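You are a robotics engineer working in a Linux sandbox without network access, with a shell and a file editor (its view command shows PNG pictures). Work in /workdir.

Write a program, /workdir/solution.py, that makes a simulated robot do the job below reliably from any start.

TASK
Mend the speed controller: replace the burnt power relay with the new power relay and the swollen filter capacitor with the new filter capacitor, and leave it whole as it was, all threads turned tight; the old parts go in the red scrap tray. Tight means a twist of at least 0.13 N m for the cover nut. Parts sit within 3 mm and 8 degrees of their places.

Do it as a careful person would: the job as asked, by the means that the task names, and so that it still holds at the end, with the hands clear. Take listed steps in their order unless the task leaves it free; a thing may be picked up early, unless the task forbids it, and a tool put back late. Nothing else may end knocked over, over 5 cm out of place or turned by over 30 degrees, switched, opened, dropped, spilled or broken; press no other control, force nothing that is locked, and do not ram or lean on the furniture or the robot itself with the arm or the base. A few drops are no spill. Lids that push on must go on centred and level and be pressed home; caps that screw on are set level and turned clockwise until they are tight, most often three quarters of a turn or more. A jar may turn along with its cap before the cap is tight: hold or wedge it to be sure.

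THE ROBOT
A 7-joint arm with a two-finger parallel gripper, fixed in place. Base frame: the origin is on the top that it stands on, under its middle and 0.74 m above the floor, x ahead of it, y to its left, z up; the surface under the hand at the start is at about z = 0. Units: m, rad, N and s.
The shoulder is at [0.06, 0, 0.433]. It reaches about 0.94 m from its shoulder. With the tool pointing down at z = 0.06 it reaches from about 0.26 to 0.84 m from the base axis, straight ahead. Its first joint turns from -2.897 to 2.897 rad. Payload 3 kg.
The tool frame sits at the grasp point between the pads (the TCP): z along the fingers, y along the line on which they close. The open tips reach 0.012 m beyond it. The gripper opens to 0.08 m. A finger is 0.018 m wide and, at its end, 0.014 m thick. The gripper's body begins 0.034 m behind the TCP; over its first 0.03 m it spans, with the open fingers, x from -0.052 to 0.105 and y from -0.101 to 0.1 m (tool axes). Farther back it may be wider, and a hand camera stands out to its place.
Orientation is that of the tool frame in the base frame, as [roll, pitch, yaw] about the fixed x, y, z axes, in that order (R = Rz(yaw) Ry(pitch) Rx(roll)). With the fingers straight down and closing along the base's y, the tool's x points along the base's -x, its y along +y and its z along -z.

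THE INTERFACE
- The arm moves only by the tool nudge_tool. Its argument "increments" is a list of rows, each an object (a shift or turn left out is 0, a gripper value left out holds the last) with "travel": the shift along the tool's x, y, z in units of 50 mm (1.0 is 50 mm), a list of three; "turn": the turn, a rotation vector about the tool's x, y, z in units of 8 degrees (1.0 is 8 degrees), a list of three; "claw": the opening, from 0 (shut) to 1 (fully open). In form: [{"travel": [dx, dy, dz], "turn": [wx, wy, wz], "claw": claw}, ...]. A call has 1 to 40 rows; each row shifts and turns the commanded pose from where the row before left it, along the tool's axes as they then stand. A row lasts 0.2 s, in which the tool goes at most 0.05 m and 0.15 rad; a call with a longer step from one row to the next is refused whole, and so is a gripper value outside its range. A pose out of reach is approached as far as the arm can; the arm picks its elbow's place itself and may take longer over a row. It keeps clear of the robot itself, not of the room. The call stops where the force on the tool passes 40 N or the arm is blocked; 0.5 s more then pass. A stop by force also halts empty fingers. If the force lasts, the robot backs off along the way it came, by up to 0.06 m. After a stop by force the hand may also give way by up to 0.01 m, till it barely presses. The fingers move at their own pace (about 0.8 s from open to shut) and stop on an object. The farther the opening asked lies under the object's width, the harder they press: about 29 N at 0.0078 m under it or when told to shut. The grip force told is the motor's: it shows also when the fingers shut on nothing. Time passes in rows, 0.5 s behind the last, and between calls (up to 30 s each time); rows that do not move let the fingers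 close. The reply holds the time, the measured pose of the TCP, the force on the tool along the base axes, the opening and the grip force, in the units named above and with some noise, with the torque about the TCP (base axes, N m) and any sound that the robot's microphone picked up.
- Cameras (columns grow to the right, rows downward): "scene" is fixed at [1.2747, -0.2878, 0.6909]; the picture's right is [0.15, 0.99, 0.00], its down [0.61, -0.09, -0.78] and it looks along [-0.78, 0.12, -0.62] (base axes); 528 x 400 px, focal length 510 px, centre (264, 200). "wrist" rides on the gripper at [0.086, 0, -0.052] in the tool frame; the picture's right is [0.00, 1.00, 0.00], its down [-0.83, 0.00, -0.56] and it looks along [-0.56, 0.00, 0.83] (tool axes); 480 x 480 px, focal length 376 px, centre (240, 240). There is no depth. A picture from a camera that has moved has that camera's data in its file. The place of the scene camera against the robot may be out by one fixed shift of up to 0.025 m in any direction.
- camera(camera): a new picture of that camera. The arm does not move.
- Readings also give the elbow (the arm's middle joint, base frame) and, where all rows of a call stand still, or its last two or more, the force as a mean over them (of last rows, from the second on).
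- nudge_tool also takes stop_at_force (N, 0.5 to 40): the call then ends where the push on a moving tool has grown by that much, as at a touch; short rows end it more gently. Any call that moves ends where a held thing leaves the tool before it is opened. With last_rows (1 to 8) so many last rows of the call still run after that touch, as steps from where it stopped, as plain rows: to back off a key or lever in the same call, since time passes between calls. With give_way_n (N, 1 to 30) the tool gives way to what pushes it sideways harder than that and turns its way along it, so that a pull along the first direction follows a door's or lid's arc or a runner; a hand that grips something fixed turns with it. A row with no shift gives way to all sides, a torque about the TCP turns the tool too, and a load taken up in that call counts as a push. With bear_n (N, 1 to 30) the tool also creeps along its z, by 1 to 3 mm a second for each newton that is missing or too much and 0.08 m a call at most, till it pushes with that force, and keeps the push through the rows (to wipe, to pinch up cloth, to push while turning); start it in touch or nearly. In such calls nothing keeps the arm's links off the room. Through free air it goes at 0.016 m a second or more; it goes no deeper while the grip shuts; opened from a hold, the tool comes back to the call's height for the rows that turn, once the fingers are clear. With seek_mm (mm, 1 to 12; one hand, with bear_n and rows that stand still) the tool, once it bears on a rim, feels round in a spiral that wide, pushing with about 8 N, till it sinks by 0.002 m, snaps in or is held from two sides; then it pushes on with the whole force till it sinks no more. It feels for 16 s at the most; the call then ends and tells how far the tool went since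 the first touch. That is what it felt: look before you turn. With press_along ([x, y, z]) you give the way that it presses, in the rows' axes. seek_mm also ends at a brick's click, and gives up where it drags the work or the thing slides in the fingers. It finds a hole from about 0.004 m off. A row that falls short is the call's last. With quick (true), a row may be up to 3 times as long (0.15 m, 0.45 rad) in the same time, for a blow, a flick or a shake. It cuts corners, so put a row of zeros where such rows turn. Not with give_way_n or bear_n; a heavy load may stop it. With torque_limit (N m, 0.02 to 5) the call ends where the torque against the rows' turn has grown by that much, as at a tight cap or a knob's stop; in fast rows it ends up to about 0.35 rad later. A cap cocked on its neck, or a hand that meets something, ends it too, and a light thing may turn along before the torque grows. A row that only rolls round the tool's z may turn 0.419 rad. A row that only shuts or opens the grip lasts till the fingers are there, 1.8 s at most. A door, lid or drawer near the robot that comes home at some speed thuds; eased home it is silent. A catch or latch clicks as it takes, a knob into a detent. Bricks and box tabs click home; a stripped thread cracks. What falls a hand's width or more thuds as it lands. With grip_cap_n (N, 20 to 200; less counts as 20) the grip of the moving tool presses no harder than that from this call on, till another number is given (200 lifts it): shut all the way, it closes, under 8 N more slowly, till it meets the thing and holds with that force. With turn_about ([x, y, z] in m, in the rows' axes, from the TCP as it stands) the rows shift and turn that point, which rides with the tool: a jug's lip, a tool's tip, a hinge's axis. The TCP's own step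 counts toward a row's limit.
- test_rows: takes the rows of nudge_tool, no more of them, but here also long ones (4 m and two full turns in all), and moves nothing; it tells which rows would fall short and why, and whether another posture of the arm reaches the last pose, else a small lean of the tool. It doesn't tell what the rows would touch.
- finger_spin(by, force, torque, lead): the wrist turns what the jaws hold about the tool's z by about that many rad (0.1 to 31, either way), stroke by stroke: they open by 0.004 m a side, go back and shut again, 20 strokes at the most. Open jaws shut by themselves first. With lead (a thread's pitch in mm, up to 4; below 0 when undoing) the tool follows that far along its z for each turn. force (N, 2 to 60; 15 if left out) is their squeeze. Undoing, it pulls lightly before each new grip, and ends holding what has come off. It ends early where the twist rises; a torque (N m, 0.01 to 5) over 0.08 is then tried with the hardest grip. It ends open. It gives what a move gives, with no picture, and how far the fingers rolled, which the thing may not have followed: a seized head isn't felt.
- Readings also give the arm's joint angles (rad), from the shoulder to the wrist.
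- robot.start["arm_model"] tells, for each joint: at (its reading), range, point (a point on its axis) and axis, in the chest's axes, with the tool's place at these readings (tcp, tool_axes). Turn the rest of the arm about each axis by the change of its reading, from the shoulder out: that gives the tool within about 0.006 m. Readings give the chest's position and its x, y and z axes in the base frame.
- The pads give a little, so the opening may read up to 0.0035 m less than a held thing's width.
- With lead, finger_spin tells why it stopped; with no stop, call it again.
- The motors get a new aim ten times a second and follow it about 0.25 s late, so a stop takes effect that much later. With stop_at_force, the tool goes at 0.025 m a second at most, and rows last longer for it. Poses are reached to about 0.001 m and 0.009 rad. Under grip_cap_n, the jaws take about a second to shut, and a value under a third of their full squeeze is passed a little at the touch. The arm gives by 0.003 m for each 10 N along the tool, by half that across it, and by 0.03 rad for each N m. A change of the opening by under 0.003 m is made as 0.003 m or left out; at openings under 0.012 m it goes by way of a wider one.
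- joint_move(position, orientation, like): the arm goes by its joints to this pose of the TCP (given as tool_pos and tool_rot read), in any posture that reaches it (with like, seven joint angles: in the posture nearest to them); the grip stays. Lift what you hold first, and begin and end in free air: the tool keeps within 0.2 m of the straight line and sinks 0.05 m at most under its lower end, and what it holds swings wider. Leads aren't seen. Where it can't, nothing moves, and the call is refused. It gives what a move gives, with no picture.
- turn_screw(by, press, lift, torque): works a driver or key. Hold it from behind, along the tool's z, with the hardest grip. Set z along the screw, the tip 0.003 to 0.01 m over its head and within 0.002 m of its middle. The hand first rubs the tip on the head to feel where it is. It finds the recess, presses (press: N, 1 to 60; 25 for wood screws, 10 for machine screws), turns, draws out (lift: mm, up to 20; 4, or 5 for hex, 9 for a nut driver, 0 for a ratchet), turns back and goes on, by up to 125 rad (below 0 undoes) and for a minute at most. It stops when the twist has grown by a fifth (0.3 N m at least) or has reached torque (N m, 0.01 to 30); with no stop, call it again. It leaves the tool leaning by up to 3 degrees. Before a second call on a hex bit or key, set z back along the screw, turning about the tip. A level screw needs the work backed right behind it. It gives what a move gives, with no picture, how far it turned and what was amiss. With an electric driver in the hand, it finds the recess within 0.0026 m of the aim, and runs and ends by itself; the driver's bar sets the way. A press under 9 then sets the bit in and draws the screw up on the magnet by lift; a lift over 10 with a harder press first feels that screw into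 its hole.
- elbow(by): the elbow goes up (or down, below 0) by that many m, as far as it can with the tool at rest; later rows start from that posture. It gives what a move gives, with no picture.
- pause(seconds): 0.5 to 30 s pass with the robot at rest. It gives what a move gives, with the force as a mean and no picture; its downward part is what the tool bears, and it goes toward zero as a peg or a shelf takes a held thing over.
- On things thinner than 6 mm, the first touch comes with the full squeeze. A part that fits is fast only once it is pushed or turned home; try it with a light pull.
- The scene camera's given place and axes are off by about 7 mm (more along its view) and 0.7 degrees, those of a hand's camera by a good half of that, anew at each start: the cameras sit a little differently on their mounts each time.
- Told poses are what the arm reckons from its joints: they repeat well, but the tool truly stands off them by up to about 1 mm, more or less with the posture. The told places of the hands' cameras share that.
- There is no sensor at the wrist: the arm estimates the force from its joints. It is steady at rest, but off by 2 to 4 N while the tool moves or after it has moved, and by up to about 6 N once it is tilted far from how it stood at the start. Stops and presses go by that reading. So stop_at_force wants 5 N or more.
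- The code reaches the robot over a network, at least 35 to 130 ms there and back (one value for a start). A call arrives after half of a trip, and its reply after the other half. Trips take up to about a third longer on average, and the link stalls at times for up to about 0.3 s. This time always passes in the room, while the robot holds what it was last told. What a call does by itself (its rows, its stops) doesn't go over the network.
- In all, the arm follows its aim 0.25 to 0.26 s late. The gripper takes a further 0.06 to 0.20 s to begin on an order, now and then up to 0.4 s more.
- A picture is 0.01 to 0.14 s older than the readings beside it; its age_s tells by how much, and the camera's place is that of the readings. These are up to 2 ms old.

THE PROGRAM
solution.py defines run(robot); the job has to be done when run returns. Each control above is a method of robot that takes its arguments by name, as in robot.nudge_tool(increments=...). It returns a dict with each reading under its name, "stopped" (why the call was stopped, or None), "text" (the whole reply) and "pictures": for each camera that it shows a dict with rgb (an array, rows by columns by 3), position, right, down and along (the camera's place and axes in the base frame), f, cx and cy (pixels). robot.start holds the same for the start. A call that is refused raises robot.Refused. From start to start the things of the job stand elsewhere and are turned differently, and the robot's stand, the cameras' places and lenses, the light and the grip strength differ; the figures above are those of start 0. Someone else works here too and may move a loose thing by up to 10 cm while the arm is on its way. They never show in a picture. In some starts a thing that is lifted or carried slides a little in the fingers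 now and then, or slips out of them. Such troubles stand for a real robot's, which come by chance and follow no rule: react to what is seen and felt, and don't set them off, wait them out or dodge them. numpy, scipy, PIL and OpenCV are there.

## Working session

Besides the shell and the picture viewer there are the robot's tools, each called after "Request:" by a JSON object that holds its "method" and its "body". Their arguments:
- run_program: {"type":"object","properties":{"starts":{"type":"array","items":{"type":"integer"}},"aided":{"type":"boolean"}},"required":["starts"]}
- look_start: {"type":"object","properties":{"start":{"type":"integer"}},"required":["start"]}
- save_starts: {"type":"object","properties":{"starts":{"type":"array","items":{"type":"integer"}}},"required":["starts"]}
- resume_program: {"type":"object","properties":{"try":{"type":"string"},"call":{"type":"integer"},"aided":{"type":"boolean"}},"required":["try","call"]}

Start 0 reads:
clock: 0.0
tool_pos: [0.4257, 0.1547, 0.2644]
tool_rot: [3.14, 0.001, -3.14]
wrist_force: [0.0, 0.0, 0.0]
ft_torque: [0.0, 0.0, 0.0]
opening: 0.08
finger_force: 0.1
joint angles: [0.363, -0.134, 0.038, 2.733, 0.012, 0.541, 0.389]
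elbow: [0.0958, 0.0173, 0.7571]
chest position: [0.0, 0.0001, 0.433]
chest axes: [[1.0, 0.0004, 0.0], [-0.0004, 1.0, 0.0], [0.0, 0.0, 1.0]]
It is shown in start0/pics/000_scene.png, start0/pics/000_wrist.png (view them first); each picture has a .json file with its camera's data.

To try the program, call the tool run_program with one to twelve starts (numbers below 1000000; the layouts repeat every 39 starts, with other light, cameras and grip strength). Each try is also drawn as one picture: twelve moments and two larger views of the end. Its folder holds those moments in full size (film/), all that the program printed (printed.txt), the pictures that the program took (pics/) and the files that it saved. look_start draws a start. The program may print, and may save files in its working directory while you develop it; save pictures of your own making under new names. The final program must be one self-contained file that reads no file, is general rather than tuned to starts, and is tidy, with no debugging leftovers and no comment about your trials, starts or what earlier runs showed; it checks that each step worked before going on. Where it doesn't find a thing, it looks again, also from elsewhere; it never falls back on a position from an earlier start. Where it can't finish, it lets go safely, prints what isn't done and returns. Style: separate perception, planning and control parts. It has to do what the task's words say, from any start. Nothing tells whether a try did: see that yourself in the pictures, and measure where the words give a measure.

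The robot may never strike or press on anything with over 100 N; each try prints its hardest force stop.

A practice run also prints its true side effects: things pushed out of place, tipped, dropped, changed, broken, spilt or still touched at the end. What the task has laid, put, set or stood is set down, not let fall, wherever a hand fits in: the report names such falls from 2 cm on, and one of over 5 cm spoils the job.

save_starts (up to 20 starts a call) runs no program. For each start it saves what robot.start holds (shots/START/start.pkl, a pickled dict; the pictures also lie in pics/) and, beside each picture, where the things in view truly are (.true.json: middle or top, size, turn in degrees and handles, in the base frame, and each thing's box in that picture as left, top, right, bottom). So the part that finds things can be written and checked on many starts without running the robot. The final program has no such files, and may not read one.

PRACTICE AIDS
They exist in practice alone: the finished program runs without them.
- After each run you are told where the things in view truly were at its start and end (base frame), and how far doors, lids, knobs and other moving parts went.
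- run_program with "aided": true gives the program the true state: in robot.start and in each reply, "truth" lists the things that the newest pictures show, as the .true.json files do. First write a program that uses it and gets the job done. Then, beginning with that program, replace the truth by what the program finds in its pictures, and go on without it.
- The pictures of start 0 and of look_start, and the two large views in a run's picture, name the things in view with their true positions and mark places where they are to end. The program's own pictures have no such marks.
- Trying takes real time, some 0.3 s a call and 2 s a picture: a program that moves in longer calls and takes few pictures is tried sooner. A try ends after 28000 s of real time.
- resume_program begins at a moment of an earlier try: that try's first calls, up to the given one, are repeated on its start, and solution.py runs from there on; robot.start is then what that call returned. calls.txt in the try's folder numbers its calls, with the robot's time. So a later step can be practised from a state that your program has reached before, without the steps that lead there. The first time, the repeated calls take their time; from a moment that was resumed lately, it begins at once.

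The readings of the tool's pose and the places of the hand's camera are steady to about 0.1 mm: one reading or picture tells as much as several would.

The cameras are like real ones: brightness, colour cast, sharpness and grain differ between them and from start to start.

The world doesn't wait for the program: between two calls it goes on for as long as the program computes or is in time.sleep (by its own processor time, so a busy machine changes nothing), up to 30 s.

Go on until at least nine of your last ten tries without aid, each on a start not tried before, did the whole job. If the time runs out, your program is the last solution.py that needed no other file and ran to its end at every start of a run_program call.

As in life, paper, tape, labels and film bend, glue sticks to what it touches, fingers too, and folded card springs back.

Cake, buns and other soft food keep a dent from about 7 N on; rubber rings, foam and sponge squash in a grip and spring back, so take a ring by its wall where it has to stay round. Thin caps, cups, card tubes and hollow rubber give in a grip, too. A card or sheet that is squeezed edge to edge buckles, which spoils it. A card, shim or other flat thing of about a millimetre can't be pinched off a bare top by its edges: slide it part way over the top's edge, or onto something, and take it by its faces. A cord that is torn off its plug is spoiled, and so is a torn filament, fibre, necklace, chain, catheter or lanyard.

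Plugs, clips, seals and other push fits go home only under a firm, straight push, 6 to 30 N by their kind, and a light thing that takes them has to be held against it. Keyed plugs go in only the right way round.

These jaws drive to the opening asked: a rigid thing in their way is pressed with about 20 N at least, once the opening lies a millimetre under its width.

```bash
cd /workdir; ls -laR . | head -50; cat start0/pics/*.json; nproc; python3 -V; pip list 2>/dev/null
```

```text
.:
total 16
drwxr-xr-x  4 agent agent 4096 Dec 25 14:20 .
drwxr-xr-x 22 root  root  4096 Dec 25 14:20 ..
drwxr-xr-x  2 agent agent 4096 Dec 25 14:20 pics
drwxr-xr-x  3 agent agent 4096 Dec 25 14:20 start0

./pics:
total 8
drwxr-xr-x 2 agent agent 4096 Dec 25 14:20 .
drwxr-xr-x 4 agent agent 4096 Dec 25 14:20 ..

./start0:
total 12
drwxr-xr-x 3 agent agent 4096 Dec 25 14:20 .
drwxr-xr-x 4 agent agent 4096 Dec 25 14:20 ..
drwxr-xr-x 2 agent agent 4096 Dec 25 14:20 pics

./start0/pics:
total 668
drwxr-xr-x 2 agent agent   4096 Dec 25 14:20 .
drwxr-xr-x 3 agent agent   4096 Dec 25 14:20 ..
-rw-r--r-- 1 agent agent    197 Jan  1  1970 000_scene.json
-rw-r--r-- 1 agent agent 336885 Jan  1  1970 000_scene.png
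-rw-r--r-- 1 agent agent    195 Jan  1  1970 000_wrist.json
-rw-r--r-- 1 agent agent 325207 Jan  1  1970 000_wrist.png
{"position": [1.2747, -0.2878, 0.6909], "right": [0.1467, 0.9892, 0.0], "down": [0.6145, -0.0912, -0.7836], "along": [-0.7751, 0.115, -0.6213], "f": 509.5, "cx": 264.0, "cy": 200.0, "age_s": 0.104}{"position": [0.3394, 0.1551, 0.3166], "right": [-0.0025, 1.0, 0.0013], "down": [0.8269, 0.0013, 0.5623], "along": [0.5623, 0.0025, -0.8269], "f": 375.6, "cx": 240.0, "cy": 240.0, "age_s": 0.036}2
Python 3.13.15
```

View /workdir/start0/pics/000_scene.png

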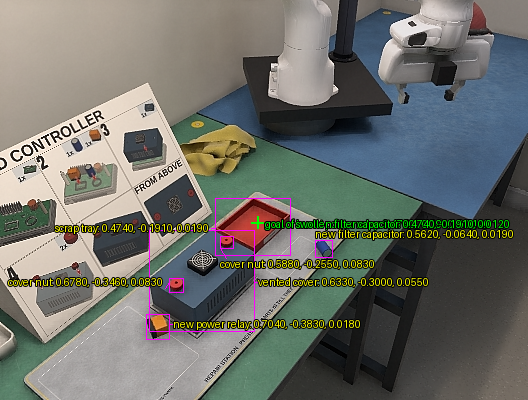

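View /workdir/start0/pics/000_wrist.png

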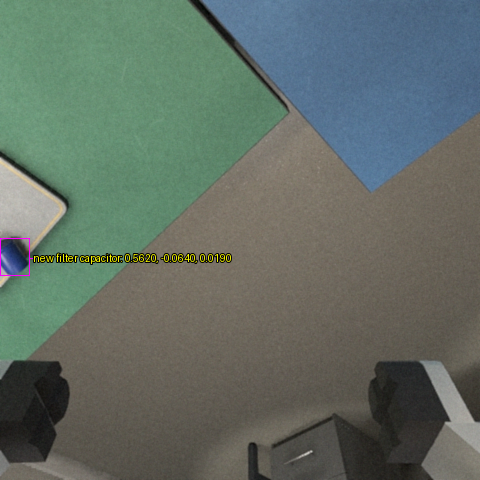

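Request:
{"method": "save_starts", "body": {"starts": [0,1,2,3,4,5,6,7,8,9,10,11,12,13,14,15,16,17,18,19]}}

```text
shots/0: start.pkl, pics/000_scene.true.json, pics/000_wrist.true.json
shots/1: start.pkl, pics/000_scene.true.json, pics/000_wrist.true.json
shots/2: start.pkl, pics/000_scene.true.json, pics/000_wrist.true.json
shots/3: start.pkl, pics/000_scene.true.json, pics/000_wrist.true.json
shots/4: start.pkl, pics/000_scene.true.json, pics/000_wrist.true.json
shots/5: start.pkl, pics/000_scene.true.json, pics/000_wrist.true.json
shots/6: start.pkl, pics/000_scene.true.json, pics/000_wrist.true.json
shots/7: start.pkl, pics/000_scene.true.json, pics/000_wrist.true.json
shots/8: start.pkl, pics/000_scene.true.json, pics/000_wrist.true.json
shots/9: start.pkl, pics/000_scene.true.json, pics/000_wrist.true.json
shots/10: start.pkl, pics/000_scene.true.json, pics/000_wrist.true.json
shots/11: start.pkl, pics/000_scene.true.json, pics/000_wrist.true.json
shots/12: start.pkl, pics/000_scene.true.json, pics/000_wrist.true.json
shots/13: start.pkl, pics/000_scene.true.json, pics/000_wrist.true.json
shots/14: start.pkl, pics/000_scene.true.json, pics/000_wrist.true.json
shots/15: start.pkl, pics/000_scene.true.json, pics/000_wrist.true.json
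shots/16: start.pkl, pics/000_scene.true.json, pics/000_wrist.true.json
shots/17: start.pkl, pics/000_scene.true.json, pics/000_wrist.true.json
shots/18: start.pkl, pics/000_scene.true.json, pics/000_wrist.true.json
shots/19: start.pkl, pics/000_scene.true.json, pics/000_wrist.true.json
```

Request:
{"method": "look_start", "body": {"start": 1}}

```text
clock: 0.0
tool_pos: [0.2276, -0.4284, 0.2764]
tool_rot: [3.142, 0.0, -3.14]
wrist_force: [0.0, 0.0, 0.0]
ft_torque: [0.0, 0.0, 0.0]
opening: 0.0801
finger_force: 0.2
joint angles: [-1.166, 0.002, -0.031, 2.524, 0.0, 0.616, -1.199]
elbow: [0.0901, -0.077, 0.7489]
chest position: [0.0, 0.0001, 0.4331]
chest axes: [[1.0, 0.0004, 0.0], [-0.0004, 1.0, 0.0], [0.0, 0.0, 1.0]]
pictures: runs/002_start1/pics/000_scene.png, runs/002_start1/pics/000_wrist.png
```

Request:
{"method": "save_starts", "body": {"starts": [20,21,22,23,24,25,26,27,28,29,30,31,32,33,34,35,36,37,38,39]}}

```text
shots/20: start.pkl, pics/000_scene.true.json, pics/000_wrist.true.json
shots/21: start.pkl, pics/000_scene.true.json, pics/000_wrist.true.json
shots/22: start.pkl, pics/000_scene.true.json, pics/000_wrist.true.json
shots/23: start.pkl, pics/000_scene.true.json, pics/000_wrist.true.json
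shots/24: start.pkl, pics/000_scene.true.json, pics/000_wrist.true.json
shots/25: start.pkl, pics/000_scene.true.json, pics/000_wrist.true.json
shots/26: start.pkl, pics/000_scene.true.json, pics/000_wrist.true.json
shots/27: start.pkl, pics/000_scene.true.json, pics/000_wrist.true.json
shots/28: start.pkl, pics/000_scene.true.json, pics/000_wrist.true.json
shots/29: start.pkl, pics/000_scene.true.json, pics/000_wrist.true.json
shots/30: start.pkl, pics/000_scene.true.json, pics/000_wrist.true.json
shots/31: start.pkl, pics/000_scene.true.json, pics/000_wrist.true.json
shots/32: start.pkl, pics/000_scene.true.json, pics/000_wrist.true.json
shots/33: start.pkl, pics/000_scene.true.json, pics/000_wrist.true.json
shots/34: start.pkl, pics/000_scene.true.json, pics/000_wrist.true.json
shots/35: start.pkl, pics/000_scene.true.json, pics/000_wrist.true.json
shots/36: start.pkl, pics/000_scene.true.json, pics/000_wrist.true.json
shots/37: start.pkl, pics/000_scene.true.json, pics/000_wrist.true.json
shots/38: start.pkl, pics/000_scene.true.json, pics/000_wrist.true.json
shots/39: start.pkl, pics/000_scene.true.json, pics/000_wrist.true.json
```

```bash
cd /workdir; ls -R shots/0; cat shots/0/pics/*.true.json; python3 -c "
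import pickle
s=pickle.load(open('shots/0/start.pkl','rb'))
for k,v in s.items():
    if k!='pictures': print(k,v)
for k,v in s['pictures'].items():
    print(k,{a:(b if a!='rgb' else b.shape) for a,b in v.items()})
"; python3 -c "import cv2,scipy,numpy,PIL;print(cv2.__version__,scipy.__version__,numpy.__version__,PIL.__version__)"; python3 -c "import matplotlib"; free -g
```

```text
shots/0:
pics
start.pkl

shots/0/pics:
000_scene.json
000_scene.png
000_scene.true.json
000_wrist.json
000_wrist.png
000_wrist.true.json
{"time_s": 0.0, "things": [{"name": "vented cover", "centre": [0.633, -0.3, 0.055], "size": [0.16, 0.104, 0.07], "yaw": 135.0, "tilt": 0, "foot_top_z": [0.02, 0.091], "box": [149, 230, 254, 331]}, {"name": "cover nut", "centre": [0.678, -0.346, 0.083], "size": [0.022, 0.022, 0.013], "yaw": 135.0, "tilt": 0, "foot_top_z": [0.076, 0.089], "box": [169, 278, 183, 292]}, {"name": "cover nut", "centre": [0.588, -0.255, 0.083], "size": [0.022, 0.022, 0.013], "yaw": 135.0, "tilt": 0, "foot_top_z": [0.076, 0.089], "box": [220, 236, 233, 248]}, {"name": "new power relay", "centre": [0.704, -0.383, 0.018], "size": [0.028, 0.02, 0.028], "yaw": -162.0, "tilt": 90, "foot_top_z": [0.008, 0.028], "box": [146, 314, 169, 339]}, {"name": "new filter capacitor", "centre": [0.562, -0.064, 0.019], "size": [0.022, 0.022, 0.03], "yaw": -150.0, "tilt": 90, "foot_top_z": [0.008, 0.03], "box": [315, 240, 332, 257]}, {"name": "red scrap tray", "top": [0.474, -0.191, 0.012], "size": [0.118, 0.088], "yaw": -45.0}, {"name": "scrap tray", "centre": [0.474, -0.191, 0.019], "size": [0.126, 0.096, 0.022], "yaw": 135.0, "tilt": 0, "foot_top_z": [0.008, 0.03], "box": [215, 198, 290, 255]}]}{"time_s": 0.0, "things": [{"name": "vented cover", "centre": [0.633, -0.3, 0.055], "size": [0.16, 0.104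, 0.07], "yaw": 135.0, "tilt": 0, "foot_top_z": [0.02, 0.091]}, {"name": "cover nut", "centre": [0.678, -0.346, 0.083], "size": [0.022, 0.022, 0.013], "yaw": 135.0, "tilt": 0, "foot_top_z": [0.076, 0.089]}, {"name": "cover nut", "centre": [0.588, -0.255, 0.083], "size": [0.022, 0.022, 0.013], "yaw": 135.0, "tilt": 0, "foot_top_z": [0.076, 0.089]}, {"name": "new power relay", "centre": [0.704, -0.383, 0.018], "size": [0.028, 0.02, 0.028], "yaw": -162.0, "tilt": 90, "foot_top_z": [0.008, 0.028]}, {"name": "new filter capacitor", "centre": [0.562, -0.064, 0.019], "size": [0.022, 0.022, 0.03], "yaw": -150.0, "tilt": 90, "foot_top_z": [0.008, 0.03], "box": [0, 238, 29, 275]}, {"name": "red scrap tray", "top": [0.474, -0.191, 0.012], "size": [0.118, 0.088], "yaw": -45.0}, {"name": "scrap tray", "centre": [0.474, -0.191, 0.019], "size": [0.126, 0.096, 0.022], "yaw": 135.0, "tilt": 0, "foot_top_z": [0.008, 0.03]}]}stopped None
text clock: 0.0
tool_pos: [0.4257, 0.1547, 0.2644]
tool_rot: [3.14, 0.001, -3.14]
wrist_force: [0.0, 0.0, 0.0]
ft_torque: [0.0, 0.0, 0.0]
opening: 0.08
finger_force: 0.1
joint angles: [0.363, -0.134, 0.038, 2.733, 0.012, 0.541, 0.389]
elbow: [0.0958, 0.0173, 0.7571]
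chest position: [0.0, 0.0001, 0.433]
chest axes: [[1.0, 0.0004, 0.0], [-0.0004, 1.0, 0.0], [0.0, 0.0, 1.0]]
clock 0.0
tool_pos [0.4257, 0.1547, 0.2644]
tool_rot [3.14, 0.001, -3.14]
wrist_force [0.0, 0.0, 0.0]
ft_torque [0.0, 0.0, 0.0]
opening 0.08
finger_force 0.1
joint angles [0.363, -0.134, 0.038, 2.733, 0.012, 0.541, 0.389]
elbow [0.0958, 0.0173, 0.7571]
chest position [0.0, 0.0001, 0.433]
chest axes [[1.0, 0.0004, 0.0], [-0.0004, 1.0, 0.0], [0.0, 0.0, 1.0]]
arm_model {'at': [0.36285, -0.13491, 0.03857, 2.73266, 0.01239, 0.54158, 0.38921], 'range': [[-2.86234, 2.86234], [-1.72788, 1.72788], [-2.86234, 2.86234], [0.10472, 3.03687], [-2.86234, 2.86234], [-0.57596, 3.12414], [-3.64774, 2.07694]], 'point': [[0.06, 0.0, 0.0], [0.06, 0.0, 0.0], [0.0203, -0.0151, 0.3132], [0.0955, 0.0169, 0.3243], [0.344, 0.1207, 0.0383], [0.344, 0.1207, 0.0383], [0.4255, 0.1544, -0.0685]], 'axis': [[0.0, 0.0, 1.0], [-0.355, 0.9349, 0.0], [-0.1257, -0.0477, 0.9909], [-0.3905, 0.9206, -0.0052], [0.4779, 0.1979, -0.8558], [-0.3806, 0.9247, 0.0012], [0.0015, 0.002, -1.0]], 'slides': [False, False, False, False, False, False, False], 'tcp': [0.4256, 0.1546, -0.1685], 'tool_axes': [[-1.0, -0.0013, -0.0015], [-0.0013, 1.0, 0.002], [0.0015, 0.002, -1.0]]}
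scene {'position': array([ 1.2747, -0.2878,  0.6909]), 'right': array([0.1467, 0.9892, 0.    ]), 'down': array([ 0.6145, -0.0912, -0.7836]), 'along': array([-0.7751,  0.115 , -0.6213]), 'f': 509.5, 'cx': 264.0, 'cy': 200.0, 'age_s': 0.104, 'rgb': (400, 528, 3)}
wrist {'position': array([0.3394, 0.1551, 0.3166]), 'right': array([-0.0025,  1.    ,  0.0013]), 'down': array([0.8269, 0.0013, 0.5623]), 'along': array([ 0.5623,  0.0025, -0.8269]), 'f': 375.6, 'cx': 240.0, 'cy': 240.0, 'age_s': 0.036, 'rgb': (480, 480, 3)}
4.12.0 1.16.1 2.3.5 12.3.0
               total        used        free      shared  buff/cache   available
Mem:               3           0           3           0           0           3
Swap:              0           0           0Traceback (most recent call last):
  File "<string>", line 1, in <module>
    import matplotlib
ModuleNotFoundError: No module named 'matplotlib'
```

```bash
cd /workdir; mkdir -p dev tmp; cat > dev/overview.py <<'E'
import pickle,json,numpy as np,cv2
for g in range(5):
    ims=[]
    for i in range(g*8,g*8+8):
        s=pickle.load(open(f'shots/{i}/start.pkl','rb'))
        im=s['pictures']['scene']['rgb'][:,:,::-1].copy()
        cv2.putText(im,str(i),(5,20),0,0.7,(0,255,255),2)
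        ims.append(im)
    ims.append(np.zeros_like(ims[0]))
    cv2.imwrite(f'tmp/ov{g}.png',np.vstack([np.hstack(ims[j*3:j*3+3]) for j in range(3)]))
for i in range(40):
    t=json.load(open(f'shots/{i}/pics/000_scene.true.json'))
    s=pickle.load(open(f'shots/{i}/start.pkl','rb'))
    print(i,'tool',s['tool_pos'],s['tool_rot'],'cam',s['pictures']['scene']['position'],s['pictures']['scene']['f'],s['pictures']['wrist']['f'],s['chest position'])
    for th in t['things']:
        print('    ',th['name'],th.get('centre',th.get('top')),th['size'],th['yaw'],th.get('tilt'),th.get('box'))
E
python3 dev/overview.py > tmp/ov.txt; head -170 tmp/ov.txt
```

```text
0 tool [0.4257, 0.1547, 0.2644] [3.14, 0.001, -3.14] cam [ 1.2747 -0.2878  0.6909] 509.5 375.6 [0.0, 0.0001, 0.433]
     vented cover [0.633, -0.3, 0.055] [0.16, 0.104, 0.07] 135.0 0 [149, 230, 254, 331]
     cover nut [0.678, -0.346, 0.083] [0.022, 0.022, 0.013] 135.0 0 [169, 278, 183, 292]
     cover nut [0.588, -0.255, 0.083] [0.022, 0.022, 0.013] 135.0 0 [220, 236, 233, 248]
     new power relay [0.704, -0.383, 0.018] [0.028, 0.02, 0.028] -162.0 90 [146, 314, 169, 339]
     new filter capacitor [0.562, -0.064, 0.019] [0.022, 0.022, 0.03] -150.0 90 [315, 240, 332, 257]
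     red scrap tray [0.474, -0.191, 0.012] [0.118, 0.088] -45.0 None None
     scrap tray [0.474, -0.191, 0.019] [0.126, 0.096, 0.022] 135.0 0 [215, 198, 290, 255]
1 tool [0.2276, -0.4284, 0.2764] [3.142, 0.0, -3.14] cam [ 1.3828 -0.3373  0.6119] 514.2 375.6 [0.0, 0.0001, 0.4331]
     vented cover [0.704, -0.371, 0.055] [0.16, 0.104, 0.07] 135.0 0 [129, 241, 241, 339]
     cover nut [0.749, -0.416, 0.083] [0.022, 0.022, 0.013] 135.0 0 [150, 283, 165, 297]
     cover nut [0.658, -0.326, 0.083] [0.022, 0.022, 0.013] 135.0 0 [205, 245, 218, 257]
     new power relay [0.781, -0.248, 0.015] [0.028, 0.02, 0.028] 121.0 107 [253, 312, 279, 338]
     new filter capacitor [0.612, -0.11, 0.019] [0.022, 0.022, 0.03] -129.0 90 [316, 245, 332, 263]
     red scrap tray [0.566, -0.219, 0.012] [0.118, 0.088] 136.0 None NoneTraceback (most recent call last):
  File "/workdir/dev/overview.py", line 16, in <module>
    print('    ',th['name'],th.get('centre',th.get('top')),th['size'],th['yaw'],th.get('tilt'),th.get('box'))
                                                           ~~^^^^^^^^
KeyError: 'size'
```

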